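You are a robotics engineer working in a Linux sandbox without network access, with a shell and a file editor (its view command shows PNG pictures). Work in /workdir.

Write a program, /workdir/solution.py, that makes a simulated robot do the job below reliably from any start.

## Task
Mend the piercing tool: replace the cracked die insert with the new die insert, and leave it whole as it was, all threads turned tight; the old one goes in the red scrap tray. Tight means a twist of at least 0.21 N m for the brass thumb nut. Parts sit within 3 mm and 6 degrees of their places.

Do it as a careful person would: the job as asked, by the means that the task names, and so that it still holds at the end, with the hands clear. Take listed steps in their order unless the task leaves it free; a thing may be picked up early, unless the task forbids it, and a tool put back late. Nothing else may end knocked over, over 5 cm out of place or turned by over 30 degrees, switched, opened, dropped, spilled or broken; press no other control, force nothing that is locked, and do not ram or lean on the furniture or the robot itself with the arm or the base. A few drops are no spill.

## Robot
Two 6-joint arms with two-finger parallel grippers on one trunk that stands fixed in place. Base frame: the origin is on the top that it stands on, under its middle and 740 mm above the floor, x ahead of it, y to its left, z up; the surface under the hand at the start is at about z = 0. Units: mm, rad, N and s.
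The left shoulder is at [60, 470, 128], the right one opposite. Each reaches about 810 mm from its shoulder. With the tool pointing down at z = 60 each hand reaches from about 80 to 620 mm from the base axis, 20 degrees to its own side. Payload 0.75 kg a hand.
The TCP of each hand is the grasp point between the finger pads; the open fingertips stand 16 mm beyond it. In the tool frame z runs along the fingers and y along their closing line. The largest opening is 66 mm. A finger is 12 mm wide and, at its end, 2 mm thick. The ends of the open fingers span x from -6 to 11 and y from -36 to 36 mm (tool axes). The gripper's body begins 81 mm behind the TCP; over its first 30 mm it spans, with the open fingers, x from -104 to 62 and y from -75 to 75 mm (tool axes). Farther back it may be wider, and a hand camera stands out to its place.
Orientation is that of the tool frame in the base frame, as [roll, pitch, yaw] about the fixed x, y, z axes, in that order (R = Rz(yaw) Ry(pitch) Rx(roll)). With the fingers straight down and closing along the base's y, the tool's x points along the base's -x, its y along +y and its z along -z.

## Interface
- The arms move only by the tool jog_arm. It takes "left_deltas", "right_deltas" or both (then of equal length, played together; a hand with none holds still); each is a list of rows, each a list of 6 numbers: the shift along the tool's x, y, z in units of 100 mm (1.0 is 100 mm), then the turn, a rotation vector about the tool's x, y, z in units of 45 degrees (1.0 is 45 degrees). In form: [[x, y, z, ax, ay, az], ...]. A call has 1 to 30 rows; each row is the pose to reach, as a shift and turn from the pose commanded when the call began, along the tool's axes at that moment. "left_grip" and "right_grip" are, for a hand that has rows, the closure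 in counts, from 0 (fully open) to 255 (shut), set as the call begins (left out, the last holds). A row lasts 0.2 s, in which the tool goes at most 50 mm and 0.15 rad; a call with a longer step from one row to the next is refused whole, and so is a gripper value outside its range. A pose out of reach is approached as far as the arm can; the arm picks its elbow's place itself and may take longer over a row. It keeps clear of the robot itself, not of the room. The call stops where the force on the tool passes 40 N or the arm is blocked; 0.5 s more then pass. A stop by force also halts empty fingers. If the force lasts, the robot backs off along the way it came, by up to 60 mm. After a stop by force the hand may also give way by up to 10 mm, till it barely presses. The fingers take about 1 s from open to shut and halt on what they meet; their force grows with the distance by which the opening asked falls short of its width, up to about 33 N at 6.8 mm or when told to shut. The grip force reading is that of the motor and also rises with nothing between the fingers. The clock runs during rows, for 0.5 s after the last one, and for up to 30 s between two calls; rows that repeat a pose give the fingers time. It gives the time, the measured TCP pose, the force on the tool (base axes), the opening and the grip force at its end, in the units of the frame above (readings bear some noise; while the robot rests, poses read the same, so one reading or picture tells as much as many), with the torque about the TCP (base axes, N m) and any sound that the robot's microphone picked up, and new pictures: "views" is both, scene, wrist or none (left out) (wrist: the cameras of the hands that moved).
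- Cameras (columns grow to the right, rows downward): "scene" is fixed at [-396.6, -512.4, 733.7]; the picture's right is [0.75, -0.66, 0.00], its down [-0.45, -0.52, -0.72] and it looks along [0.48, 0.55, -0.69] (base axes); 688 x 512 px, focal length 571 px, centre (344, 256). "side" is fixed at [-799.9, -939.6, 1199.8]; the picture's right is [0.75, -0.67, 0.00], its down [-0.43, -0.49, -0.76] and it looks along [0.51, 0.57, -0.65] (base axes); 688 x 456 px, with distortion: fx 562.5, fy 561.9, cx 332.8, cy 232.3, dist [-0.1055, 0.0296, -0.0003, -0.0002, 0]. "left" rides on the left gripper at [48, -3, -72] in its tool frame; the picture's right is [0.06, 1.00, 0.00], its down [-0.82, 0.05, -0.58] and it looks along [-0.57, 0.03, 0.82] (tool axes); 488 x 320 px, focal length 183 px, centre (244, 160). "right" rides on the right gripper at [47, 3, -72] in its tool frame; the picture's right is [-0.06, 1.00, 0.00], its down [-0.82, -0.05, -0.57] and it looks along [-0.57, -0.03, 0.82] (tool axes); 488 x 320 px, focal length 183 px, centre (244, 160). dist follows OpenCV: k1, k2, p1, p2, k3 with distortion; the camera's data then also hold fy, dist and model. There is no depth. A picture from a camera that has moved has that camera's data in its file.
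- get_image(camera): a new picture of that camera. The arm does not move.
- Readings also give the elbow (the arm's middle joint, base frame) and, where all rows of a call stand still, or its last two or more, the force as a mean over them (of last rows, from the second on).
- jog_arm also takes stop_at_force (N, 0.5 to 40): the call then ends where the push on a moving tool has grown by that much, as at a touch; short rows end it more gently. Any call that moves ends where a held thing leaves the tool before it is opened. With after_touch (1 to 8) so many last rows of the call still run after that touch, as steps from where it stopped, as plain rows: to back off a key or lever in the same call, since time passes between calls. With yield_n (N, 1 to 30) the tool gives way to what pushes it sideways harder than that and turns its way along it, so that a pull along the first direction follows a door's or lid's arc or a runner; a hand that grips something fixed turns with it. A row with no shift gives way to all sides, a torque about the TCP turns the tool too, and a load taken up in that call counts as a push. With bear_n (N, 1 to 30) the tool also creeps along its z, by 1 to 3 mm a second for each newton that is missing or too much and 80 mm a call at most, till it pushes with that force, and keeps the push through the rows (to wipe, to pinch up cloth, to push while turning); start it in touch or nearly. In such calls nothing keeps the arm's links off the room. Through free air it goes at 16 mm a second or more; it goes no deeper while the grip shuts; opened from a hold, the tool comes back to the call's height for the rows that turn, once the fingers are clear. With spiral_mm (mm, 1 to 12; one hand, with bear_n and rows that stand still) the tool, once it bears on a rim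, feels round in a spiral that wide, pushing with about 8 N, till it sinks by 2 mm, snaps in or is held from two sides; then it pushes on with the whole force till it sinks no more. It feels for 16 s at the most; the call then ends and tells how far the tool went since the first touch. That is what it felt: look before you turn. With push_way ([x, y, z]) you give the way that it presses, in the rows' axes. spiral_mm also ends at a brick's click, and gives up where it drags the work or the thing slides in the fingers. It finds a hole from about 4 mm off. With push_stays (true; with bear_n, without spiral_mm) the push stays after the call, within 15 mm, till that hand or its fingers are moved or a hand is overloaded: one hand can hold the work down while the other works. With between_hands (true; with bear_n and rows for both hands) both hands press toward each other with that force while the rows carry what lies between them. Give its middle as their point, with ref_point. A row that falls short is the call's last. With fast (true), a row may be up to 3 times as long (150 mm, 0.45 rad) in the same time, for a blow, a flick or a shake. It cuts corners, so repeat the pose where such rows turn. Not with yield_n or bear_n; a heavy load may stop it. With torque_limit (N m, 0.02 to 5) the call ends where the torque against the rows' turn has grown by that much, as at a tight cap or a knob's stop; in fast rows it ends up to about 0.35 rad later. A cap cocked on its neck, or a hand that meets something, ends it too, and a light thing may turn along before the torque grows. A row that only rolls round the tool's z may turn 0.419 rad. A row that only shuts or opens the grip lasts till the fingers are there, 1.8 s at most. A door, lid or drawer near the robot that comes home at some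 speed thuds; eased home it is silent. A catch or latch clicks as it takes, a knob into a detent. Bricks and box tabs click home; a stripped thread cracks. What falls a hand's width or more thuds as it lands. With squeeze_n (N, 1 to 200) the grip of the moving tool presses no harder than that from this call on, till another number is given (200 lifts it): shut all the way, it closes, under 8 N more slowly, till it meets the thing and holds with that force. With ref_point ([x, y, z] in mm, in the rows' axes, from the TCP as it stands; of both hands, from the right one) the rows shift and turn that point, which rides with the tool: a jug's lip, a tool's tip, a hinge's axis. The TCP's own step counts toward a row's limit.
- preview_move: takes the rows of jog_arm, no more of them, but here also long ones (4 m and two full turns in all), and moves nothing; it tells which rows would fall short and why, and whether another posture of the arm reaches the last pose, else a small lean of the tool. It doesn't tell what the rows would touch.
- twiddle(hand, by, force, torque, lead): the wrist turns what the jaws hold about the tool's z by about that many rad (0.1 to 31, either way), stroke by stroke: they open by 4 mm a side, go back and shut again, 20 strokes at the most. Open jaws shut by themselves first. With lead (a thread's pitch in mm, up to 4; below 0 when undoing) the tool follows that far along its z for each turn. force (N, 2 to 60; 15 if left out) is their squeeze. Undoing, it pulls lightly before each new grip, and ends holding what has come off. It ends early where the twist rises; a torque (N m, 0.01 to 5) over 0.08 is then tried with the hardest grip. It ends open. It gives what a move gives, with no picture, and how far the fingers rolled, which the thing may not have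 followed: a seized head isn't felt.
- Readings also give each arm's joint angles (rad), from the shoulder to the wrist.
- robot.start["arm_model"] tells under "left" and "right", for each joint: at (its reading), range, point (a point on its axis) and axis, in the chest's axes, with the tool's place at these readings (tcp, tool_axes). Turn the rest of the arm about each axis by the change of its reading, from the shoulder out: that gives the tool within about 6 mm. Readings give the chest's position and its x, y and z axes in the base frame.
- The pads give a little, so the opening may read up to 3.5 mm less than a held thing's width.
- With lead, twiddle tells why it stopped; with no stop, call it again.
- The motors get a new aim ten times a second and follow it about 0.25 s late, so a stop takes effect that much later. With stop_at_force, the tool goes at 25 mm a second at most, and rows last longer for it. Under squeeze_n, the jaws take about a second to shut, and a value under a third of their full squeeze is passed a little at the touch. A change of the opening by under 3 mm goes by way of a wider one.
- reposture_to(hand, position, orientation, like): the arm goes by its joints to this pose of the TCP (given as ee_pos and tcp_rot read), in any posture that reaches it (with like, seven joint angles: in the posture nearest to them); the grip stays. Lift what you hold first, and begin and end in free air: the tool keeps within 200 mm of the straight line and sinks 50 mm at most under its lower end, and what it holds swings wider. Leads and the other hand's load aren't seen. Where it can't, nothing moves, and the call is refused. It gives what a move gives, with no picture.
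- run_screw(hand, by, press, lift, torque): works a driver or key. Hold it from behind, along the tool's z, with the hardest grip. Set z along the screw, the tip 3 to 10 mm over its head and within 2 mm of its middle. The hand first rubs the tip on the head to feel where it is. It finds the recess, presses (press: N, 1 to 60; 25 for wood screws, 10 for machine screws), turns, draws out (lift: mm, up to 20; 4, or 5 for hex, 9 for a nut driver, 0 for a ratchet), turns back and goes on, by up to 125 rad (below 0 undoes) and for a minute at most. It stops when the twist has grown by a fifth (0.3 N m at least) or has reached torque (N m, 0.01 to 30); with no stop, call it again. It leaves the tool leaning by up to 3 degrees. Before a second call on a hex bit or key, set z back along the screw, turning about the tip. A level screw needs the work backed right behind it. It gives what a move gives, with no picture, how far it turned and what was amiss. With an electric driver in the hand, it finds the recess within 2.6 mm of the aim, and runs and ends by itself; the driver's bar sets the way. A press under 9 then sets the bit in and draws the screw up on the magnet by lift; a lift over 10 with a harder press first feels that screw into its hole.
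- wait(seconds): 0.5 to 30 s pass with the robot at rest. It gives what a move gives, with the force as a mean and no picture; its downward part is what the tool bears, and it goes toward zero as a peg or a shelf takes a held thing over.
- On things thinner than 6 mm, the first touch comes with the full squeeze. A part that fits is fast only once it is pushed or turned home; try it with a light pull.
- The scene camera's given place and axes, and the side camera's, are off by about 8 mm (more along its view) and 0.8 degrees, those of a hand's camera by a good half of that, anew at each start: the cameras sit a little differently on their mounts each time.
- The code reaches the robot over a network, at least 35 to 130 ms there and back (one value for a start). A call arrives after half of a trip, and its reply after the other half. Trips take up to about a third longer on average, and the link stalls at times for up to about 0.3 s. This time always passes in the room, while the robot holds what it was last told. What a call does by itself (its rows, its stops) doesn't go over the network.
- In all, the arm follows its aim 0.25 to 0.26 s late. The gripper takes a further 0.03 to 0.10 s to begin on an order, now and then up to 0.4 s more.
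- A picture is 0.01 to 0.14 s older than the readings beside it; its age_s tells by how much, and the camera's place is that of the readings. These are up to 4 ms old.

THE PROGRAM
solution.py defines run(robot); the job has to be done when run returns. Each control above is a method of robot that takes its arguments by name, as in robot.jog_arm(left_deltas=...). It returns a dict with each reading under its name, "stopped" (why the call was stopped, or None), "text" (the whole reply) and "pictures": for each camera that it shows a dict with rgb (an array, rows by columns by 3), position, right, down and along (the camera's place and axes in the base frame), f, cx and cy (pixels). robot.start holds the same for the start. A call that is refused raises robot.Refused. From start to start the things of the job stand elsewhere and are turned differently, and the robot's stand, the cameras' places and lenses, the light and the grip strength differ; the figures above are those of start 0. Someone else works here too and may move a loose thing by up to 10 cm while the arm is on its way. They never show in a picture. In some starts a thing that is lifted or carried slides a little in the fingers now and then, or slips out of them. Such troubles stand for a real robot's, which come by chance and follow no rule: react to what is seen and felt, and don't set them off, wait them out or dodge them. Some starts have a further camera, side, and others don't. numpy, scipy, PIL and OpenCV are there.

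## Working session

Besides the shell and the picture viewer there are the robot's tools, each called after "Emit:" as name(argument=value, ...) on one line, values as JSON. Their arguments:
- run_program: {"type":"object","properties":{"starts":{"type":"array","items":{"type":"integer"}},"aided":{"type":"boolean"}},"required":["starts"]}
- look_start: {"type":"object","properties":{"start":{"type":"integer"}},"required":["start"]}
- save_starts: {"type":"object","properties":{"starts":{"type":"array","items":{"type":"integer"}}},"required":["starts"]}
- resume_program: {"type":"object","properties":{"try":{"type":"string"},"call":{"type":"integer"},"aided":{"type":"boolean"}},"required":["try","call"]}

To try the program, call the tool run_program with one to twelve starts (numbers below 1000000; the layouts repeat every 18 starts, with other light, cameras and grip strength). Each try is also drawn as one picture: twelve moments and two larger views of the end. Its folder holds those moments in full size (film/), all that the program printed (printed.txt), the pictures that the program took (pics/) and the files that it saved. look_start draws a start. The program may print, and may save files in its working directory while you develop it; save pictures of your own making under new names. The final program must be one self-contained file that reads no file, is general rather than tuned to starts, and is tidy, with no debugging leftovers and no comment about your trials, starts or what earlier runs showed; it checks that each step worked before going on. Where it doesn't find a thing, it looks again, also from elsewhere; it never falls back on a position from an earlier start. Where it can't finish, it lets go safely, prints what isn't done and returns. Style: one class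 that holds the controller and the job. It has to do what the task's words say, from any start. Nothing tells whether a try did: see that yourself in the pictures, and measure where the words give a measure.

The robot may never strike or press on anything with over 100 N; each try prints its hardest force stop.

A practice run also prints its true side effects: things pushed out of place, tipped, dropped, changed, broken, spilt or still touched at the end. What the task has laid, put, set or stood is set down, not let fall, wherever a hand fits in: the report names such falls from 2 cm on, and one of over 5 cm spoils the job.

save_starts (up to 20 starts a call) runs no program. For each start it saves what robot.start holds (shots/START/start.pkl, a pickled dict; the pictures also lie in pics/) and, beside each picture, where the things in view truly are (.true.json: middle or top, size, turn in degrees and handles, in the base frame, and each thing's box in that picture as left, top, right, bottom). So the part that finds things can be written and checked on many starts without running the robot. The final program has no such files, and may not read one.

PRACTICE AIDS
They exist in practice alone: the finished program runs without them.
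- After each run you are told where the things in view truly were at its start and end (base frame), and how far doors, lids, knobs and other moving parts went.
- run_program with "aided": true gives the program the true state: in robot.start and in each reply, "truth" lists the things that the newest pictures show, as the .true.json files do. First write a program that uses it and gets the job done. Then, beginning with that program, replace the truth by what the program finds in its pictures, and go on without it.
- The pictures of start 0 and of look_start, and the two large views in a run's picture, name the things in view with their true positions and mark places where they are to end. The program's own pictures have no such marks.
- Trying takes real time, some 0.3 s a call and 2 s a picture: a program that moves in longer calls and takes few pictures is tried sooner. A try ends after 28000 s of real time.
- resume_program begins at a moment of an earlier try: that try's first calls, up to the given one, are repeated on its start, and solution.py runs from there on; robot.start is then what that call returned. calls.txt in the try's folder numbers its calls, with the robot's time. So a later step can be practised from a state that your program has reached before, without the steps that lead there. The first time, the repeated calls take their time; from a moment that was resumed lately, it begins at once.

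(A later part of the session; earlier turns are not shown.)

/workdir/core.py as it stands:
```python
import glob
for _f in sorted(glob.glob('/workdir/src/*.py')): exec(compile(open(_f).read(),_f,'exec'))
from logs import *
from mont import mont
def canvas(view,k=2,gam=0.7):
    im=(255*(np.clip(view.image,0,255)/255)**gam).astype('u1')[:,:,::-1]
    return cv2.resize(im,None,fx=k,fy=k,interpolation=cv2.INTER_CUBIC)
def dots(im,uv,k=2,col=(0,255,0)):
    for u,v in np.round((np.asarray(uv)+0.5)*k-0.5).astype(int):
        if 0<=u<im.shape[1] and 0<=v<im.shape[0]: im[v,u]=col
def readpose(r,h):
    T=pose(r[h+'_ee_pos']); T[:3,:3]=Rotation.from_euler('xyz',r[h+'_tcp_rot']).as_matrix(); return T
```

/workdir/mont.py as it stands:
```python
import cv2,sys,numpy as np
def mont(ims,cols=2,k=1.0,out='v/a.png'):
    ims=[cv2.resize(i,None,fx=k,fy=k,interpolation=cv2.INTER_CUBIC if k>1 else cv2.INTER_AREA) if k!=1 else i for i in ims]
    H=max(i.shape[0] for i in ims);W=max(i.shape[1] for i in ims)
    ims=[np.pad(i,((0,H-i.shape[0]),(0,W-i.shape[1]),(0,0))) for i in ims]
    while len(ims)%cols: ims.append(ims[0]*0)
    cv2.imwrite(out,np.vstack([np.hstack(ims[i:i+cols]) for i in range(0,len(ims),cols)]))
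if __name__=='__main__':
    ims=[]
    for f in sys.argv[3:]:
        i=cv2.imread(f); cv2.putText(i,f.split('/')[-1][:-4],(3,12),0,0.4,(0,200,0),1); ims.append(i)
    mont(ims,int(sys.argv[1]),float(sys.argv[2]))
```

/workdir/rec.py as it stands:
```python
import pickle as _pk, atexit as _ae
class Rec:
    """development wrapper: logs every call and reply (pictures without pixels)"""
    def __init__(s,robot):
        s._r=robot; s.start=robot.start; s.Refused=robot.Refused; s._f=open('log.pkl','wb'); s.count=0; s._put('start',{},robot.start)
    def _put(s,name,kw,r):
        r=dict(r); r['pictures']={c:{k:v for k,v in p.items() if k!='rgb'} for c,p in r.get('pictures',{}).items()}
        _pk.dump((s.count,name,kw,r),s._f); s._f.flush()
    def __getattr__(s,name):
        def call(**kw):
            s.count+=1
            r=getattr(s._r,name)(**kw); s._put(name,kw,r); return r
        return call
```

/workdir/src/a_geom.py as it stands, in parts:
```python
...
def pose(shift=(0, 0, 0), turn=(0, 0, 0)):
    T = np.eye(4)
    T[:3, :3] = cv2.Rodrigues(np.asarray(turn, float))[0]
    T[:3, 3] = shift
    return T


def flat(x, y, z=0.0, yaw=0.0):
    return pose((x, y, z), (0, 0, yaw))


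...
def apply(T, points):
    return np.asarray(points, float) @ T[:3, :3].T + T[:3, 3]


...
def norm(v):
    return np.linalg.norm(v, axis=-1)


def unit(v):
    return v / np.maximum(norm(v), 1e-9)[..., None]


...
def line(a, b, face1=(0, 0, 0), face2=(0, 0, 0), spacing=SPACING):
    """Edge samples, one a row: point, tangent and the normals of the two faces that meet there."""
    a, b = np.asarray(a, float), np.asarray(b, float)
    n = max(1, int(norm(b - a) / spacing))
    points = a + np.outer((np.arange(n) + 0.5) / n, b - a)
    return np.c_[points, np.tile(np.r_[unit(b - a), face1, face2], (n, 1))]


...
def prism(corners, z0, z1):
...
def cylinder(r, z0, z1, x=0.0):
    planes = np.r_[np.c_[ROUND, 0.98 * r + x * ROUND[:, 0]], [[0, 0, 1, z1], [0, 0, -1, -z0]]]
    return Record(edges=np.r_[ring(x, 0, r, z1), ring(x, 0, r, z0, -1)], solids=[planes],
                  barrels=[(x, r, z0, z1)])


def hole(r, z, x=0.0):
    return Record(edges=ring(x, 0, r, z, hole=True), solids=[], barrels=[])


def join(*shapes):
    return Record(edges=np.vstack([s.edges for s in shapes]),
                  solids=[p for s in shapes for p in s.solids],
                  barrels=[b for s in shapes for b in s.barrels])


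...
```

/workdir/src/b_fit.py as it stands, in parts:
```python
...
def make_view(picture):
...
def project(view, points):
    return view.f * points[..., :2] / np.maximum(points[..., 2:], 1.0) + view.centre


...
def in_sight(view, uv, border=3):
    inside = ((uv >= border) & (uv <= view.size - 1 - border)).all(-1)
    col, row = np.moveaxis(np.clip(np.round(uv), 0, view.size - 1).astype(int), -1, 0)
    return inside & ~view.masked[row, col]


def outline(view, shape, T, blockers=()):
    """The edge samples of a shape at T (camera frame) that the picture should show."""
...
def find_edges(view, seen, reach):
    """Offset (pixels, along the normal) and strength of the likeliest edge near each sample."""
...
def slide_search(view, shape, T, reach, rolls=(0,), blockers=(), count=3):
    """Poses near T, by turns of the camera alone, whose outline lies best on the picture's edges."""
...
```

```bash
cd /workdir; cat > logs.py <<'E'
import pickle,cv2,glob,os,re,numpy as np
np.set_printoptions(precision=2,suppress=True,linewidth=220)
def rundir(run):
    run=str(run)
    if os.path.isdir(run): return run
    a,_,b=run.partition(':')
    return glob.glob(f'/workdir/runs/{int(a):03d}_'+(f'start{b}' if b else '*'))[0]
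def load(run):
    run=rundir(run); L=[]
    with open(run+'/log.pkl','rb') as f:
        while True:
            try: L.append(pickle.load(f))
            except (EOFError,pickle.UnpicklingError): break
    for cam in ('left','right','scene','side'):
        files=sorted(glob.glob(f'{run}/pics/*_{cam}.png'),key=lambda f:[int(x) for x in re.findall(r'\d+',os.path.basename(f))])
        E=[e for e in L if cam in e[3]['pictures']]
        if len(E)!=len(files): print('picture count differs',cam,len(E),len(files)); files=files[len(files)-len(E):] if len(files)>len(E) else [None]*(len(E)-len(files))+files
        for e,f in zip(E,files): e[3]['pictures'][cam]['file']=f
    return L
def pic(run,entry,cam):
    p=dict(entry[3]['pictures'][cam]); p['rgb']=cv2.imread(p['file'])[:,:,::-1].copy(); return p
E
python3 t1.py | tail -3 && echo ok
```

```text
X [-12.57   6.08 -56.53] [42.05]
Y [ 15.56  12.13 -52.48] [14.28]
N [ 22.02   5.38 -39.32] [31.62]
ok
```

View /workdir/v/a.png

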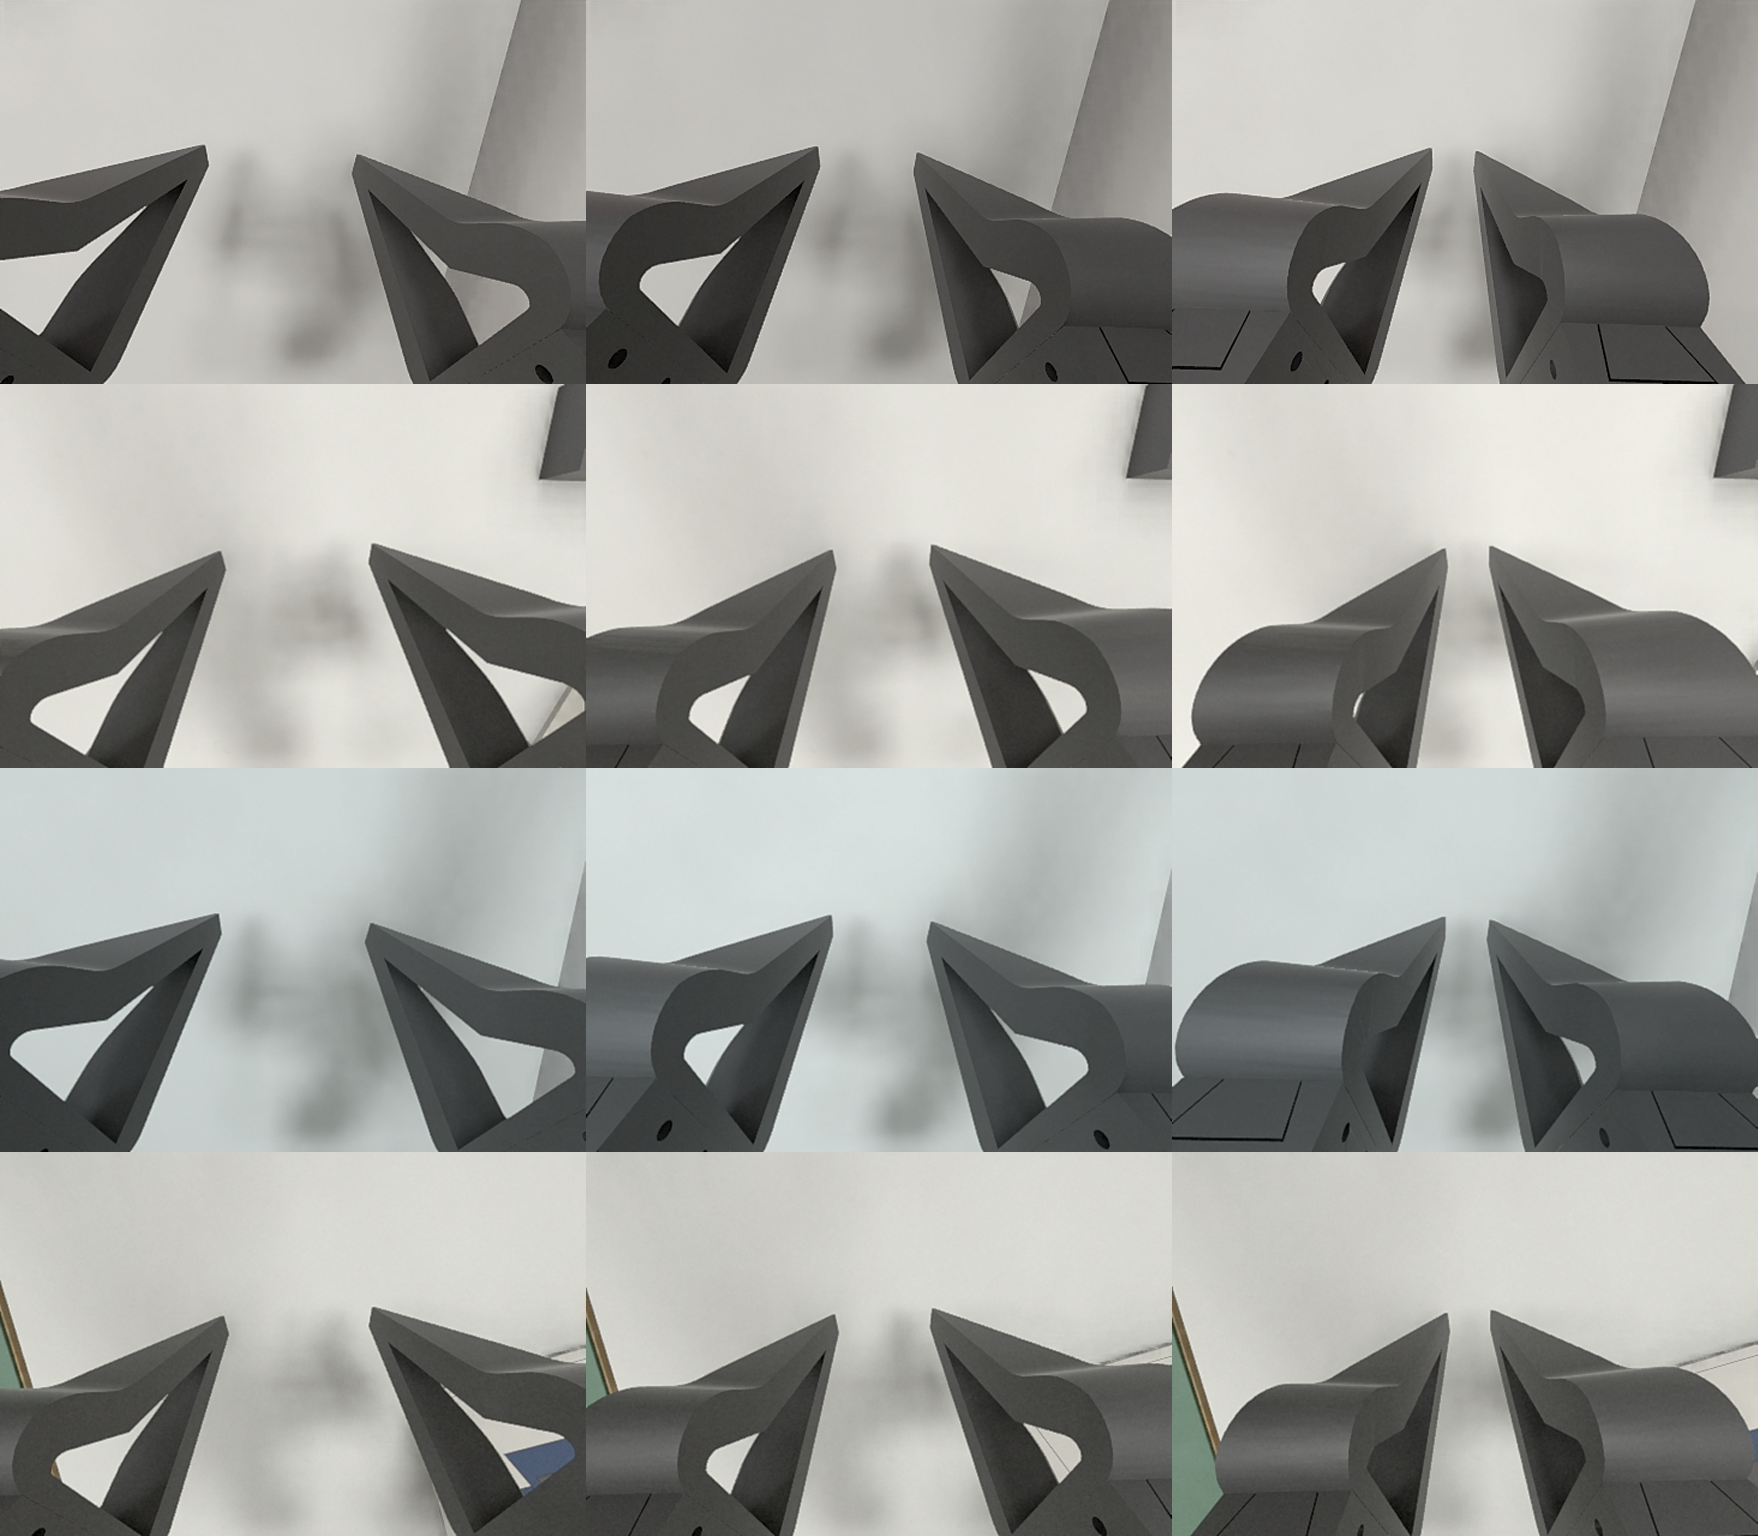

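```bash
cd /workdir; cat > fing.py <<'E'
from core import *
from scipy.optimize import least_squares
import pickle
def nominal(h):
    s=1 if h=='right' else -1
    cam=pose([47.4,2.8*s,-71.7]); r=np.array([-.06*s,.998,0]); a=np.array([-.574,-.0345*s,.818])
    cam[:3,:3]=Rotation.from_matrix(np.c_[r,np.cross(a,r),a]).as_matrix(); return cam
obs={ # (signed opening, u1,v1,u2,v2)
'tip':[(-66,744,141,759,201),(66,1270,106,1257,171),(-33,872,1050,882,1112),(33,1137,1034,1130,1097)],
'inner':[(-66,758,212,548,880),(66,1260,182,1570,870),(-33,881,1120,740,1815),(33,1132,1106,1335,1780)],
'outer':[(-66,730,140,200,318),(66,1285,103,1850,211),(-33,862,1049,440,1224),(33,1148,1032,1640,1162)],
'wtop':[(-66,365,515,130,559),(66,1735,463,1790,470),(-33,628,1427,485,1464),(33,1430,1396,1480,1403)],
'wbot':[(-66,80,673,270,797),(66,1870,770,1950,718),(-33,440,1561,511,1644),(33,1660,1536,1585,1619)],
'wfar':[(-66,295,787,378,628),(66,1855,765,1768,636),(-33,523,1641,568,1535),(33,1573,1617,1503,1500)],
}
def segs(x): return x.reshape(-1,2,3)
def place(P,op): return P*np.array([1,np.sign(op),1])+[0,op/2,0]
V=Record(f=182.9,centre=np.array([243.5,159.5]))
def px(u,v): return np.array([u/4-.5,(v-920 if v>920 else v)/4+90-.5])
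def r0(x):
    Ti=inv(nominal('right')@pose(x[:3],x[3:6])); out=list(x[:3]/4)+list(x[3:6]/0.008)
    for S,o in zip(segs(x[6:]),obs.values()):
        for n,(op,u1,v1,u2,v2) in enumerate(o):
            uv=project(V,apply(Ti,place(S,op))); t=unit(uv[1]-uv[0]); nn=np.array([t[1],-t[0]])
            for k,p in enumerate((px(u1,v1),px(u2,v2))):
                out+= [(p-uv[k])@nn/.5,(p-uv[k])@t*(1 if n==0 else .02)]
    return np.array(out)
x0=[0]*6
for k,o in obs.items():
    op,u1,v1,u2,v2=o[0]
    for p,dep in zip((px(u1,v1),px(u2,v2)),{'tip':(92,98),'inner':(98,50),'outer':(90,45)}.get(k,(40,40))):
        q=apply(nominal('right'),np.r_[(p-V.centre)/V.f,1]*dep); x0+=[q[0],-q[1]-33,q[2]]
s=least_squares(r0,x0,loss='soft_l1'); print('cam',s.x[:6],s.cost); S0=segs(s.x[6:]); print(S0.reshape(-1,6))
def shape(S,op):
    E=[line(*place(s,sg*op),spacing=1.0) for n,s in enumerate(S) for sg in(-1,1) if n<3 or op>40]
    return Record(edges=np.vstack(E),solids=[],barrels=[])
sets=[]
for run in ('runs/005_start10','runs/005_start4','runs/005_start17'):
    L=[e for e in load(run) if e[3]['pictures'] and e[0]]
    for h in('left','right'):
        E=[e for e in L if h in e[3]['pictures']][:6]
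        sets.append((h,[(make_view(pic(run,e,h)),e[3][h+'_opening']) for e in E]))
print([o for v,o in sets[0][1]], six(inv(nominal(h))@inv(readpose(E[0][3],h))@sets[-1][1][0][0].T))
for st in range(36):
    d=pickle.load(open(f'shots/{st}/start.pkl','rb'))
    for h in('left','right'): sets.append((h,[(make_view(d['pictures'][h]),66.0)]))
S=S0.copy(); cams=[None]*len(sets)
for it in range(4):
    data=[];sc=[]
    for n,(h,ims) in enumerate(sets):
        v,op=ims[0]
        f=fit(v,shape(S,op),inv(nominal(h)),np.eye(4),[4,4,4,.008,.008,.008],reaches=(24,16,10,6,4,2)); sc.append(f.score)
        cams[n]=six(inv(nominal(h))@inv(f.T))
        for v,op in ims:
            for k in range(len(S)):
                if k>=3 and op<40: continue
                for sg in(-1,1):
                    t=np.linspace(0,1,8 if k==0 else 14)[:,None]; uv=project(v,apply(f.T,place(S[k][0]*(1-t)+S[k][1]*t,sg*op)))
                    d=unit(uv[-1]-uv[0]); nn=np.tile([d[1],-d[0]],(len(t),1))
                    off,stg=find_edges(v,Record(uv=uv,normal=nn),(5,3,2,1.5)[it]); ok=(stg>25)&in_sight(v,uv)
                    data.append(np.c_[np.tile([n,k,sg*op],(len(t),1)),t,uv+off[:,None]*nn,nn][ok])
    D=np.vstack(data); I=D[:,0].astype(int); K=D[:,1].astype(int); N=len(sets)
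    noms=[nominal(h) for h,_ in sets]
    def r1(x):
        Sx=segs(x[:S.size]); c=x[S.size:].reshape(-1,6); Ts=np.array([inv(noms[n]@pose(c[n,:3],c[n,3:])) for n in range(N)])
        P=Sx[K,0]*(1-D[:,3:4])+Sx[K,1]*D[:,3:4]; P[:,1]=P[:,1]*np.sign(D[:,2])+D[:,2]/2
        uv=project(V,np.einsum('nij,nj->ni',Ts[I,:3,:3],P)+Ts[I,:3,3])
        return np.r_[((uv-D[:,4:6])*D[:,6:8]).sum(1)/.3,(c/[3,3,3,.006,.006,.006]).ravel(),((Sx-S)*unit(S[:,1]-S[:,0])[:,None]).sum(2).ravel()*.3,(Sx-S).ravel()*.02]
    x=np.r_[S.ravel(),np.ravel(cams)]
    for g in range(4):
        r=r1(x); w=np.ones(len(r)); w[:len(D)]=1/(1+(r[:len(D)]/(3 if it<2 else 1.2))**2)
        J=np.array([(r1(x+1e-5*e)-r)/1e-5 for e in np.eye(len(x))]).T
        x=x-np.linalg.solve(J.T@(w[:,None]*J),J.T@(w*r))
    S=segs(x[:S.size]).copy(); c=x[S.size:].reshape(-1,6); r=r1(x)[:len(D)]*.3
    print(it,'score',np.percentile(sc,[0,10,50]),'med res',np.median(abs(r)),[round(float(np.median(abs(r[K==k]))),2) for k in range(len(S))])
print(S.reshape(-1,6)); print('cam mean',c.mean(0)*[1,1,1,57,57,57],'std',c.std(0)*[1,1,1,57,57,57]); print((c*[1,1,1,57,57,57])[:8]); print(np.sort(norm(c[:,:3]))[::6],np.sort(norm(c[:,3:]))[::6]*57.3)
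pickle.dump(S,open('finger.pkl','wb'))
E
time python3 fing.py
```

```text
cam [-2.78  0.11  0.08 -0.   -0.01  0.  ] 15.966695534866258
[[ 10.16   0.2   15.12   1.89  -0.18  14.28]
 [  0.49   0.28  13.78 -23.11   6.52 -51.65]
 [ 10.92   1.65  14.59  20.89  21.47 -33.25]
 [ 13.22   6.3  -44.22  20.04   8.43 -51.67]
 [ 18.61   7.21 -56.21   5.44   7.46 -56.02]
 [-15.05  25.59 -47.8   -8.35  21.59 -38.57]]
[65.9, 54.0, 42.9, 31.0, 19.0, 10.1] [ 1.11  0.45 -0.13  0.   -0.    0.  ]
0 score [0.53 0.93 0.96] med res 0.11734036973204126 [0.12, 0.13, 0.13, 0.09, 0.07, 0.17]
1 score [0.57 0.75 0.84] med res 0.09833495408305026 [0.13, 0.1, 0.09, nan, 0.11, 0.17]
2 score [0.6  0.69 0.76] med res 0.06739778268991947 [0.1, 0.07, 0.06, nan, 0.02, 0.15]
3 score [0.6  0.7  0.77] med res 0.06770889787211298 [0.09, 0.08, 0.06, nan, 0.22, 0.02]
[[ 18.09   0.15  16.5    0.7   -0.03  16.28]
 [  1.96  -1.14  28.68 -10.57   2.19  -6.39]
 [ 10.85   9.42  -1.24  16.84  22.53 -30.96]
 [ 30.34  12.73 -66.    33.37  13.29 -69.24]
 [ 42.48  -6.25 -64.97  17.03  37.59 -34.6 ]
 [-27.65  13.24 -76.94   1.38  11.15 -62.16]]
cam mean [ 0.38 -0.    0.01 -0.   -0.01  0.02] std [2.58 2.48 4.86 0.22 0.2  0.36]
[[ 5.63  0.28 -0.71 -0.2  -0.21 -0.32]
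 [-1.32 -4.8  -0.86  0.29 -0.08 -0.27]
 [-1.61  0.64 -0.42  0.19  0.43 -0.24]
 [-2.31 -3.27 -2.89  0.04 -0.01  0.17]
 [-0.18 -1.85  0.59  0.03 -0.09  0.15]
 [-1.58 -0.14 -7.48 -0.22  0.26 -0.06]
 [ 1.11 -3.24 -8.67  0.08  0.43 -0.24]
 [ 2.21  1.54  0.24 -0.26 -0.4   1.3 ]]
[ 1.21  1.95  2.86  3.37  3.8   4.66  4.95  5.18  5.69  6.53  7.59  8.49 10.18] [0.13 0.17 0.23 0.28 0.3  0.33 0.38 0.4  0.44 0.5  0.53 0.57 0.72]
numpy/_core/fromnumeric.py:3860: RuntimeWarning: Mean of empty slice.
  return _methods._mean(a, axis=axis, dtype=dtype,
numpy/_core/_methods.py:144: RuntimeWarning: invalid value encountered in scalar divide
  ret = ret.dtype.type(ret / rcount)

real	0m36.623s
user	0m41.338s
sys	0m0.904s
```

```bash
cd /workdir; python3 - <<'E'
s=open('fing.py').read()
a=s.index("        P=Sx[K,0]*(1-D"); b=s.index("    x=np.r_[S.ravel()")
s=s[:a]+'''        U=[]
        for j in(0,1):
            P=Sx[K,j].copy(); P[:,1]=P[:,1]*np.sign(D[:,2])+D[:,2]/2
            U.append(project(V,np.einsum('nij,nj->ni',Ts[I,:3,:3],P)+Ts[I,:3,3]))
        d=unit(U[1]-U[0]); e=D[:,4:6]-U[0]
        Ti=inv(nominal('right')); u0=project(V,apply(Ti,place(S0,-66))); u1=project(V,apply(Ti,place(Sx,-66)))
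        return np.r_[(e[:,0]*d[:,1]-e[:,1]*d[:,0])/.3,(c/[3,3,3,.006,.006,.006]).ravel(),((u1-u0)*unit(u0[:,1]-u0[:,0])[:,None]).sum(2).ravel()*3,(Sx-S).ravel()*.02]
'''+s[b:]
open('fing.py','w').write(s)
E
time python3 fing.py | tail -24
```

```text
 [ 13.22   6.3  -44.22  20.04   8.43 -51.67]
 [ 18.61   7.21 -56.21   5.44   7.46 -56.02]
 [-15.05  25.59 -47.8   -8.35  21.59 -38.57]]
[65.9, 54.0, 42.9, 31.0, 19.0, 10.1] [ 1.11  0.45 -0.13  0.   -0.    0.  ]
0 score [0.53 0.93 0.96] med res 0.14970145796453482 [0.12, 0.16, 0.14, 0.17, 0.12, 0.18]
1 score [0.91 0.94 0.97] med res 0.15767731453867032 [0.12, 0.17, 0.15, 0.2, 0.12, 0.18]
2 score [0.9  0.94 0.97] med res 0.1426259352600283 [0.11, 0.17, 0.13, 0.19, 0.1, 0.16]
3 score [0.91 0.94 0.97] med res 0.14172666227373165 [0.12, 0.17, 0.13, 0.19, 0.09, 0.16]
[[  9.83   0.07  16.19   1.11  -0.04  16.04]
 [ -2.05  -0.09  16.88 -26.71   6.72 -51.11]
 [  7.4    2.08  15.69  17.31  23.3  -33.14]
 [ 11.28   6.51 -45.03  18.89   7.41 -53.15]
 [ 18.54   7.87 -55.11   5.32   7.74 -55.18]
 [-17.67  24.56 -48.03 -13.35  23.08 -37.08]]
cam mean [0.34 0.02 0.01 0.   0.01 0.01] std [2.72 2.46 5.14 0.26 0.29 0.3 ]
[[ 5.82  0.18 -0.65 -0.27 -0.32 -0.29]
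 [-1.51 -4.67 -1.08  0.34  0.02 -0.34]
 [-1.53  0.61 -0.4   0.17  0.39 -0.22]
 [-2.46 -3.28 -2.95  0.02  0.09  0.12]
 [ 0.14 -1.6   0.07  0.11 -0.27  0.17]
 [-1.82  0.04 -7.69 -0.13  0.39 -0.12]
 [ 1.44 -3.66 -8.91 -0.26  0.23 -0.26]
 [-2.58 -2.09 11.59 -0.59  0.36  0.11]]
[ 0.98  1.7   2.95  3.59  4.27  4.92  5.12  5.81  6.21  6.76  7.9   8.82 10.36] [0.11 0.21 0.27 0.31 0.38 0.42 0.46 0.48 0.51 0.51 0.57 0.67 0.77]
real	0m44.734s
user	0m48.475s
sys	0m1.416s
```

```bash
cd /workdir; cat > src/c_fingers.py <<'E'
# ---------------------------------------------------------------- the fingers as the hand camera sees them

FINGER_EDGES = np.array([
    [[9.83, 0.07, 16.19], [1.11, -0.04, 16.04]],
    [[-2.05, -0.09, 16.88], [-26.71, 6.72, -51.11]],
    [[7.40, 2.08, 15.69], [17.31, 23.30, -33.14]],
    [[11.28, 6.51, -45.03], [18.89, 7.41, -53.15]],
    [[18.54, 7.87, -55.11], [5.32, 7.74, -55.18]],
    [[-17.67, 24.56, -48.03], [-13.35, 23.08, -37.08]]])
FINGER_HULLS = [
    np.array([[10.6, 0, 16.2], [-1.5, 0, 16.2], [10, 1.5, 16.2], [-38, 10, -82], [20, 29, -46], [0, 45, -70]]),
    np.array([[23, 6, -40], [26.5, 8, -46], [24, 24, -41], [20, 40, -50], [-10, 20, -80], [0, 45, -70]])]


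def on_finger(points, side, opening):
    return points * (1, side, 1) + (0, side * opening / 2, 0)


def finger_shape(opening):
    edges = [line(*on_finger(edge, side, opening), spacing=1.0) for edge in FINGER_EDGES for side in (-1, 1)]
    return Record(edges=np.vstack(edges), solids=[], barrels=[])


def mask_fingers(view, mount, opening):
    mask = np.zeros(view.masked.shape, np.uint8)
    for hull in FINGER_HULLS:
        for side in (-1, 1):
            uv = project(view, apply(inv(mount), on_finger(hull, side, opening)))
            cv2.fillConvexPoly(mask, cv2.convexHull(np.round(uv).astype(np.int32)), 1)
    view.masked = cv2.dilate(mask, np.ones((7, 7), np.uint8)) > 0


E
cat >> core.py <<'E'
def nominal(h):
    s=1 if h=='right' else -1
    cam=pose([47.4,2.8*s,-71.7]); r=np.array([-.06*s,.998,0]); a=np.array([-.574,-.0345*s,.818])
    cam[:3,:3]=Rotation.from_matrix(np.c_[r,np.cross(a,r),a]).as_matrix(); return cam
def calib(views,h):
    M=[]
    for v in views:
        f=fit(v,finger_shape(66),inv(nominal(h)),np.eye(4),[3,3,6,.005,.005,.005],reaches=(24,16,10,6,4,2,1.5)); M.append(six(inv(nominal(h))@inv(f.T)))
    m=np.median(M,0); return nominal(h)@pose(m[:3],m[3:]),np.array(M)
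def fitdims(build,P,items,keys,its=3,fitf=False):
    """items: Records with view,T,blockers; refines dims P (dict) and the poses"""
    for it in range(its):
        H=np.zeros((len(keys)+1,)*2); g=np.zeros(len(keys)+1); sh=build(P); res=[]
        alts=[build({**P,k:P[k]+1e-4}) for k in keys]
        for o in items:
            f=fit(o.view,sh,o.T,o.T,[30,30,30,.3,.3,.3],o.blockers,reaches=(3,2,1.5)); o.T=f.T; o.score=f.score
            seen=outline(o.view,sh,o.T,o.blockers); dist,idx=cKDTree(sh.edges[:,:3]).query(seen.points); ok=dist<1e-6
            reach=3 if it<its-2 else 1.5
            off,st=find_edges(o.view,seen,reach); w=ok*seen.weight*np.clip((st-2.5)/12,0,1)/(1+(off/(0.35*reach))**2)
            d=lambda pts,T=o.T:((project(o.view,apply(T,pts))-seen.uv)*seen.normal).sum(1)/1e-4*ok
            A=np.array([d(a.edges[idx,:3]) if len(a.edges)==len(sh.edges) else 0*off for a in alts]+[((seen.uv-o.view.centre)*seen.normal).sum(1)/o.view.f*fitf]).T
            B=np.array([d(seen.points,o.T@pose(e[:3],e[3:])) for e in 1e-4*np.eye(6)]).T
            Q=np.linalg.solve(B.T@(w[:,None]*B)+1e-6*np.eye(6),B.T@(w[:,None]*np.c_[A,off])); R=np.c_[A,off]-B@Q
            H+=R[:,:-1].T@(w[:,None]*R[:,:-1]); g+=R[:,:-1].T@(w*R[:,-1]); res.append(np.median(abs(off[w>.3])))
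        H+=np.eye(len(H))*.05; step=np.linalg.solve(H,g)
        for k,s in zip(keys,step): P[k]+=s
        for o in items: o.view.f+=step[-1]
    sd=.4*np.sqrt(np.diag(np.linalg.inv(H)))
    print(' '.join(f'{k}={P[k]:.2f}({s:.2f})' for k,s in zip(keys,sd)),'f',round(items[0].view.f,2),'res',np.median(res).round(3),'scores',np.percentile([o.score for o in items],[0,10,50,100]))
    return P
E
cat > t2.py <<'E'
from core import *
import time
HEX=np.c_[np.cos(np.arange(6)*np.pi/3+np.pi/6),np.sin(np.arange(6)*np.pi/3+np.pi/6)]/np.cos(np.pi/6)
def build(P):
    p=Record(**P); S=[box(p.L,p.W,0,p.H),box(p.pl,p.pw,47,p.pz),box(56.01,36.01,25,43.01),cylinder(p.cr,59,p.cz),prism(HEX*p.hr,p.cz,p.hz)]
    for s in(-1,1):
        S+=[box(p.tl,p.tw,0,p.th,s*(p.L+p.tl)/2),hole(p.sr,p.sz,s*p.sx),cylinder(11,25,47,s*55),cylinder(p.nr,p.n0,p.n1,s*55),cylinder(9,59,p.n0,s*55),hole(p.nh,75,s*55)]
    return join(*S)
P=dict(L=160.1,W=90.1,H=25,pl=140,pw=36.01,pz=59.01,cr=10,cz=73,hr=11,hz=92,tl=24.1,tw=24.1,th=6.1,sr=4.5,sz=6.5,sx=92,nr=15,n0=64,n1=74.5,nh=4.3)
items=[]
for run in ('runs/005_start10','runs/005_start4','runs/005_start17'):
    L=load(run); c=[t for t in L[0][3]['truth'] if t['name']=='stripper plate'][0]; tool=flat(*c['centre'][:2],0,c['yaw']*DEG)
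    for h in('left','right'):
        E=[e for e in L[1:] if h in e[3]['pictures']][6:]
        views=[make_view(pic(run,e,h)) for e in E]
        M,ms=calib(views[:9],h); print(h,np.median(ms,0)*[1,1,1,57,57,57],ms.std(0)*[1,1,1,57,57,57])
        for e,v in zip(E,views):
            mask_fingers(v,M,66); Tr=readpose(e[3],h); T=inv(Tr@M)@tool; sh=build(P); t=time.time()
            f=max((fit(v,sh,T,inv(M),[8,8,8,.07,.07,.07],begin=b,reaches=(8,6,4,3,2)) for b in slide_search(v,sh,T,35,rolls=(-.06,0,.06))),key=lambda f:f.score)
            items.append(Record(view=v,T=f.T,blockers=(),score=f.score,run=run,h=h,M=M,Tr=Tr,tool=tool,e=e))
print(time.time()-t,np.percentile([o.score for o in items],[0,10,50]))
P=fitdims(build,P,items[::2],list(P),8)
P=fitdims(build,P,items,list(P),3)
pickle.dump([(o.run,o.h,o.e[0],o.Tr,o.tool@inv(o.T)@inv(o.M),o.e[3][o.h+'_joint angles'],o.e[3][o.h+'_contact_force'],o.e[3][o.h+'_moment'],o.score) for o in items],open('hand_obs.pkl','wb'))
ims=[]
for o in items[3::32]:
    im=canvas(o.view,2); dots(im,outline(o.view,build(P),o.T).uv); cs,_=cv2.findContours(o.view.masked.astype('u1'),0,1); [dots(im,c[:,0],2,(0,0,255)) for c in cs]; ims.append(im[:520])
mont(ims,2,0.85)
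P=fitdims(build,dict(P),items,list(P),3,fitf=True)
E
time python3 t2.py
```

```text
left [ 5.38  0.04 -0.87 -0.38 -0.12 -0.37] [0.07 0.02 0.07 0.02 0.04 0.02]
right [-1.12 -4.79 -1.1   0.25 -0.17 -0.27] [0.08 0.04 0.01 0.04 0.04 0.02]
left [-1.71  0.55 -0.43  0.15  0.48 -0.24] [0.03 0.01 0.01 0.01 0.02 0.01]
right [-2.03 -3.34 -2.94 -0.01 -0.13  0.16] [0.08 0.04 0.02 0.03 0.04 0.02]
left [-0.34 -1.66  0.09  0.1  -0.01  0.1 ] [0.1  0.05 0.02 0.04 0.05 0.03]
right [-1.34 -0.13 -7.92 -0.22  0.16 -0.06] [0.08 0.06 0.04 0.04 0.03 0.03]
0.1917591094970703 [0.63 0.74 0.8 ]
L=159.95(0.04) W=89.59(0.03) H=22.94(0.05) pl=140.03(0.04) pw=36.00(0.02) pz=58.55(0.04) cr=10.36(0.02) cz=75.03(0.06) hr=10.92(0.01) hz=90.97(0.04) tl=22.30(0.02) tw=24.40(0.03) th=5.78(0.10) sr=4.21(0.02) sz=9.22(0.13) sx=92.17(0.03) nr=14.58(0.01) n0=64.24(0.04) n1=73.57(0.03) nh=4.14(0.01) f 182.9 res 0.117 scores [0.79 0.83 0.9  0.96]
L=159.90(0.03) W=89.62(0.02) H=23.05(0.03) pl=140.06(0.03) pw=36.01(0.01) pz=58.63(0.03) cr=10.33(0.01) cz=75.10(0.04) hr=10.94(0.01) hz=91.04(0.03) tl=22.38(0.02) tw=24.44(0.02) th=5.69(0.07) sr=4.22(0.01) sz=9.21(0.09) sx=92.22(0.02) nr=14.60(0.01) n0=64.35(0.03) n1=73.69(0.02) nh=4.20(0.01) f 182.9 res 0.118 scores [0.66 0.83 0.89 0.97]
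L=160.03(0.03) W=89.68(0.02) H=23.12(0.03) pl=140.06(0.03) pw=36.01(0.01) pz=58.69(0.03) cr=10.33(0.01) cz=75.10(0.04) hr=10.94(0.01) hz=91.06(0.03) tl=22.40(0.02) tw=24.43(0.02) th=5.82(0.07) sr=4.22(0.01) sz=9.28(0.09) sx=92.30(0.02) nr=14.61(0.01) n0=64.42(0.03) n1=73.76(0.02) nh=4.22(0.01) f 181.67 res 0.117 scores [0.66 0.83 0.89 0.97]
real	1m33.901s
user	1m32.975s
sys	0m1.039s
```

View /workdir/v/a.png

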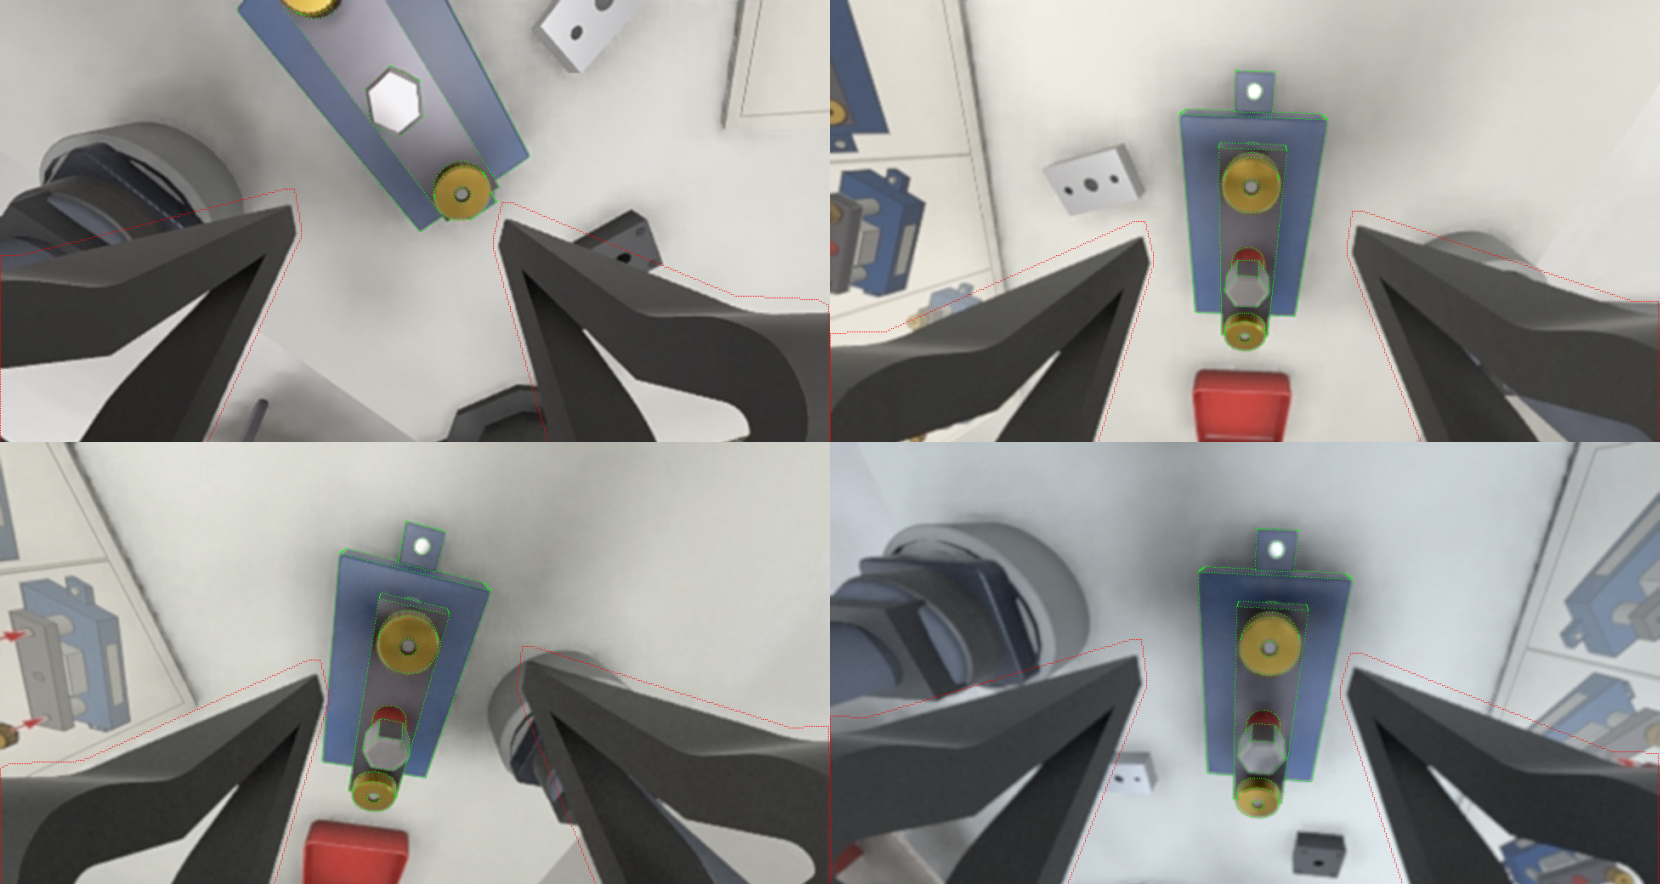

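```bash
cd /workdir; python3 - <<'E'
from core import *
O=pickle.load(open('hand_obs.pkl','rb'))
for run,h,n,Tr,Tt,q,F,M,sc in O[63:84]:
    print(h[0],n,np.round(q,2)[[0,1,3,4,5,6]],'dp',Tt[:3,3]-Tr[:3,3],'dr',Rotation.from_matrix(Tt[:3,:3]@Tr[:3,:3].T).as_rotvec()/DEG,round(sc,2))
E
```

```text
r 153 [ 1.42  0.1   1.7  -0.02  1.35  0.56] dp [-1.02 -0.85  0.48] dr [ 0.09  0.07 -1.45] 0.89
r 154 [ 1.38  0.24  1.52 -0.    1.38 -1.94] dp [ 0.94  0.48 -0.3 ] dr [ 0.1  -0.11 -1.2 ] 0.89
r 155 [ 1.32  0.27  1.5   0.04  1.21 -0.22] dp [-0.18 -1.14 -0.28] dr [ 0.18  0.13 -1.38] 0.91
r 156 [ 1.45  0.44  1.22 -0.    1.5  -0.67] dp [ 0.62 -0.81 -0.08] dr [ 0.26  0.07 -1.3 ] 0.92
r 157 [ 1.41  0.22  1.56  0.    1.38 -0.48] dp [ 0.35 -0.47  0.01] dr [ 0.03  0.08 -1.32] 0.91
r 158 [1.4  0.51 0.97 0.04 1.84 0.23] dp [-0.19 -0.57 -0.22] dr [ 0.2   0.01 -1.32] 0.93
r 159 [1.4  0.51 0.96 0.   1.67 0.9 ] dp [-0.82  0.04 -0.19] dr [ 0.33  0.15 -1.22] 0.87
r 160 [ 1.44  0.52  1.1  -0.01  1.52 -1.5 ] dp [ 0.48 -0.08 -0.31] dr [ 0.33 -0.35 -1.31] 0.91
r 161 [1.44 0.25 1.51 0.07 1.52 0.55] dp [-0.85 -0.48  1.03] dr [-0.12  0.26 -1.52] 0.82
r 162 [1.46 0.1  1.62 0.   1.42 0.28] dp [-0.65 -1.23  0.42] dr [ 0.08  0.15 -1.43] 0.9
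r 163 [ 1.51  0.46  1.11 -0.    1.55  1.85] dp [-0.59  0.97  0.08] dr [ 0.34  0.53 -1.26] 0.84
r 164 [ 1.48  0.49  1.17 -0.06  1.5  -1.16] dp [ 1.17 -0.47 -0.28] dr [ 0.28  0.17 -1.11] 0.88
r 165 [1.37 0.17 1.58 0.   1.41 1.18] dp [-1.03  0.3  -0.13] dr [ 0.2   0.1  -1.32] 0.89
r 166 [1.38 0.04 1.78 0.   1.31 1.58] dp [-0.84  0.39  0.5 ] dr [ 0.17  0.34 -1.41] 0.89
r 167 [ 1.4   0.2   1.52 -0.    1.41 -0.16] dp [-0.25 -0.72 -0.33] dr [ 0.07  0.15 -1.31] 0.92
r 179 [ 1.42  0.2   1.51 -0.    1.41 -0.15] dp [-0.1  -0.64 -0.25] dr [ 0.07  0.18 -1.35] 0.95
r 187 [ 1.4   0.2   1.51 -0.    1.41 -0.18] dp [ 0.1  -0.74 -0.11] dr [ 0.1   0.22 -1.32] 0.93
r 203 [ 1.4   0.2   1.54 -0.    1.41 -0.17] dp [ 0.2  -0.83 -0.14] dr [ 0.08  0.2  -1.32] 0.93
r 211 [ 1.41  0.22  1.48 -0.    1.42 -0.17] dp [-0.13 -0.91 -0.18] dr [ 0.15  0.24 -1.24] 0.92
r 227 [ 1.41  0.22  1.53 -0.    1.38 -0.16] dp [ 0.17 -0.52 -0.13] dr [ 0.1   0.2  -1.26] 0.91
r 235 [ 1.41  0.22  1.49 -0.    1.45 -0.16] dp [-0.19 -0.91 -0.51] dr [ 0.19  0.12 -1.28] 0.93
```

```bash
cd /workdir; cat > src/d_arm.py <<'E'
# ---------------------------------------------------------------- arm kinematics

JOINTS = [0, 1, 3, 4, 5, 6]


def make_chain(start, hand):
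    model = start["arm_model"][hand]
    chest = np.round(start["chest position"])
    tcp = pose(model["tcp"] + chest)
    tcp[:3, :3] = Rotation.from_matrix(np.transpose(model["tool_axes"])).as_matrix()
    return Record(at=np.array(model["at"])[JOINTS], limits=np.array(model["range"])[JOINTS], tcp=tcp,
                  points=np.array(model["point"])[JOINTS] + chest, axes=unit(np.array(model["axis"])[JOINTS]))


def forward(chain, q):
    """Tool pose, Jacobian and the joints' places at the joint angles q."""
    T, points, axes = np.eye(4), np.zeros((6, 3)), np.zeros((6, 3))
    for j, (point, axis, angle) in enumerate(zip(chain.points, chain.axes, q - chain.at)):
        points[j], axes[j] = apply(T, point), T[:3, :3] @ axis
        step = pose(turn=axis * angle)
        step[:3, 3] = point - step[:3, :3] @ point
        T = T @ step
    T = T @ chain.tcp
    return T, np.c_[np.cross(axes, T[:3, 3] - points), axes].T, points


def difference(goal, T):
    """Shift and turn, in base axes, that lead from T to the goal."""
    return np.r_[goal[:3, 3] - T[:3, 3], Rotation.from_matrix(goal[:3, :3] @ T[:3, :3].T).as_rotvec()]


def solve_joints(chain, goal, q):
    """Joint angles near q that reach the goal, or None."""
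    for _ in range(25):
        T, J, _ = forward(chain, q)
        step = np.linalg.lstsq(J, difference(goal, T), rcond=None)[0]
        q = q + step * min(1, 0.6 / max(np.abs(step).max(), 1e-9))
        if np.abs(step).max() < 2e-3:
            return q
    return None


E
cat > t3.py <<'E'
from core import *
O=pickle.load(open('hand_obs.pkl','rb'))
for run in ('runs/005_start10','runs/005_start4','runs/005_start17'):
    L=load(run)
    for h in('left','right'):
        ch=make_chain(L[0][3],h); A=[];b=[];loc=[];fk=[]
        for r_,h_,n,Tr,Tt,q,F,M,sc in O:
            if (r_,h_)!=(run,h): continue
            q=np.array(q)[JOINTS]; T,J,_=forward(ch,q); fk.append(difference(Tr,T))
            loc.append(six(inv(Tr)@Tt)); b.append(difference(Tt,Tr))
        k=[1,1,1,57.3,57.3,57.3]
        print(run[-2:],h[0],'base',np.mean(b,0)*k,np.std(b,0)*k,'\n     tool',np.mean(loc,0)*k,np.std(loc,0)*k,'fk',np.abs(fk).max(0)*k)
import matplotlib; matplotlib.use('Agg'); import matplotlib.pyplot as plt
L=load('runs/005_start4'); fig,ax=plt.subplots(6,2,figsize=(16,11))
for c,h in enumerate(('left','right')):
    ch=make_chain(L[0][3],h); C=readpose(L[0][3],h); D=[]; q0=np.array(L[0][3][h+'_joint angles'])[JOINTS]
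    for n,name,kw,r in L[1:]:
        if h+'_deltas' not in kw: continue
        d=np.array(kw[h+'_deltas'][-1]); C=C@pose(d[:3]*100,d[3:]*np.pi/4)
        q=solve_joints(ch,readpose(r,h),np.array(r[h+'_joint angles'])[JOINTS]); qc=solve_joints(ch,C,q); J=forward(ch,q)[1]
        D.append(np.r_[qc-q,q-q0,J.T@np.r_[np.array(r[h+'_contact_force'])/1000,r[h+'_moment']]]); q0=q
    D=np.array(D)
    for j in range(6):
        ax[j,c].plot(D[:,j]*1000,'k-',lw=.5); ax[j,c].scatter(range(len(D)),D[:,j]*1000,c=np.clip(D[:,6+j],-.004,.004),cmap='coolwarm',s=14); ax[j,c].twinx().plot(-D[:,12+j],'g',lw=.6); ax[j,c].grid()
plt.tight_layout(); plt.savefig('v/a.png',dpi=100)
E
python3 t3.py
```

```text
10 l base [ 1.6  -0.36 -1.82  1.08 -1.96  5.21] [0.55 0.57 1.05 0.31 0.42 0.29] 
     tool [ 0.12  1.08  1.84 -1.3   0.91 -5.23] [1.16 0.93 1.   0.9  1.32 0.28] fk [0.83 0.75 0.49 0.16 0.1  0.14]
10 r base [ 1.08  0.61 -0.19 -0.49 -1.16  4.38] [0.58 0.45 0.49 0.19 0.31 0.1 ] 
     tool [-0.12 -0.69  0.19  0.73  0.29 -4.39] [0.81 0.96 0.49 0.57 0.81 0.11] fk [0.53 0.45 0.64 0.15 0.08 0.11]
t4 l base [ 1.84 -2.94 -0.09  0.24 -2.62 -3.48] [0.42 0.8  0.52 0.16 0.19 0.17] 
     tool [-0.07  0.92  0.11 -0.78  0.43  3.49] [2.64 2.23 0.53 2.07 1.34 0.19] fk [0.58 0.61 0.49 0.16 0.1  0.14]
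t4 r base [-0.13 -0.44 -0.04  0.15  0.14 -1.31] [0.61 0.56 0.35 0.11 0.16 0.09] 
     tool [ 0.88  0.1   0.05 -0.11 -0.    1.31] [0.25 0.25 0.34 0.17 0.21 0.08] fk [0.65 0.39 0.71 0.15 0.15 0.13]
17 l base [-1.35  9.77  1.75  0.35  4.37 -1.69] [1.22 0.66 0.64 0.21 0.21 0.5 ] 
     tool [ 7.96  1.01 -1.65  3.15  1.23  1.73] [3.33 4.9  0.68 1.64 2.26 0.42] fk [0.6  0.53 0.63 0.17 0.11 0.15]
17 r base [ 1.53 -0.82  1.45 -0.48 -0.49  0.68] [1.46 0.43 0.91 0.19 0.3  0.08] 
     tool [ 1.18 -1.24 -1.44  0.32  0.33 -0.69] [1.17 1.04 0.89 0.41 0.47 0.07] fk [0.51 0.38 0.53 0.14 0.12 0.1 ]Traceback (most recent call last):
  File "/workdir/t3.py", line 13, in <module>
    import matplotlib; matplotlib.use('Agg'); import matplotlib.pyplot as plt
    ^^^^^^^^^^^^^^^^^
ModuleNotFoundError: No module named 'matplotlib'
```

```bash
cd /workdir; cat >> mont.py <<'E'
def plot(ys,W=760,H=150,cols=None,title=''):
    """ys: list of series; first sets the scale"""
    im=np.full((H,W,3),255,'u1'); lo,hi=min(np.min(y) for y in ys),max(np.max(y) for y in ys); hi+=1e-9
    Y=lambda y:(H-8-(np.asarray(y)-lo)/(hi-lo)*(H-16)).astype(int)
    cv2.line(im,(0,int(Y(0))),(W,int(Y(0))),(200,200,200))
    for y,c in zip(ys,[(0,0,0),(0,170,0),(200,0,200),(0,140,255)]):
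        X=np.linspace(40,W-5,len(y)).astype(int); cv2.polylines(im,[np.c_[X,Y(y)].astype('i4')],False,c,1,cv2.LINE_AA)
    if cols is not None:
        for x,y,c in zip(X,Y(ys[0]),cols): cv2.circle(im,(int(x),int(y)),2,(0,0,255) if c>0 else (255,0,0) if c<0 else (160,160,160),-1)
    cv2.putText(im,f'{hi:.1f} {title}',(0,10),0,.4,(0,0,0)); cv2.putText(im,f'{lo:.1f}',(0,H-3),0,.4,(0,0,0)); im[-1]=0
    return im
E
python3 - <<'E'
s=open('t3.py').read()
s=s[s.index("import matplotlib"):]
s='from core import *\nfrom mont import plot\nims={}\n'+s[s.index("\n")+1:]
s=s.replace("; fig,ax=plt.subplots(6,2,figsize=(16,11))","")
s=s[:s.index("        ax[j,c].plot")]+'''        k=np.polyfit(D[:,j],-D[:,12+j],1)
        ims[j,c]=plot([D[:,j]*1000,-D[:,12+j]/k[0]*1000],cols=np.sign(D[:,6+j])*(abs(D[:,6+j])>.002),title=f'j{j} kp {k[0]:.1f} off {k[1]:.2f}')
mont([ims[k] for k in sorted(ims)],2)
'''
open('t4.py','w').write(s)
E
python3 t4.py && echo ok
```

```text
Traceback (most recent call last):
  File "/workdir/t4.py", line 11, in <module>
    D.append(np.r_[qc-q,q-q0,J.T@np.r_[np.array(r[h+'_contact_force'])/1000,r[h+'_moment']]]); q0=q
                   ~~^~
TypeError: unsupported operand type(s) for -: 'NoneType' and 'float'
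```

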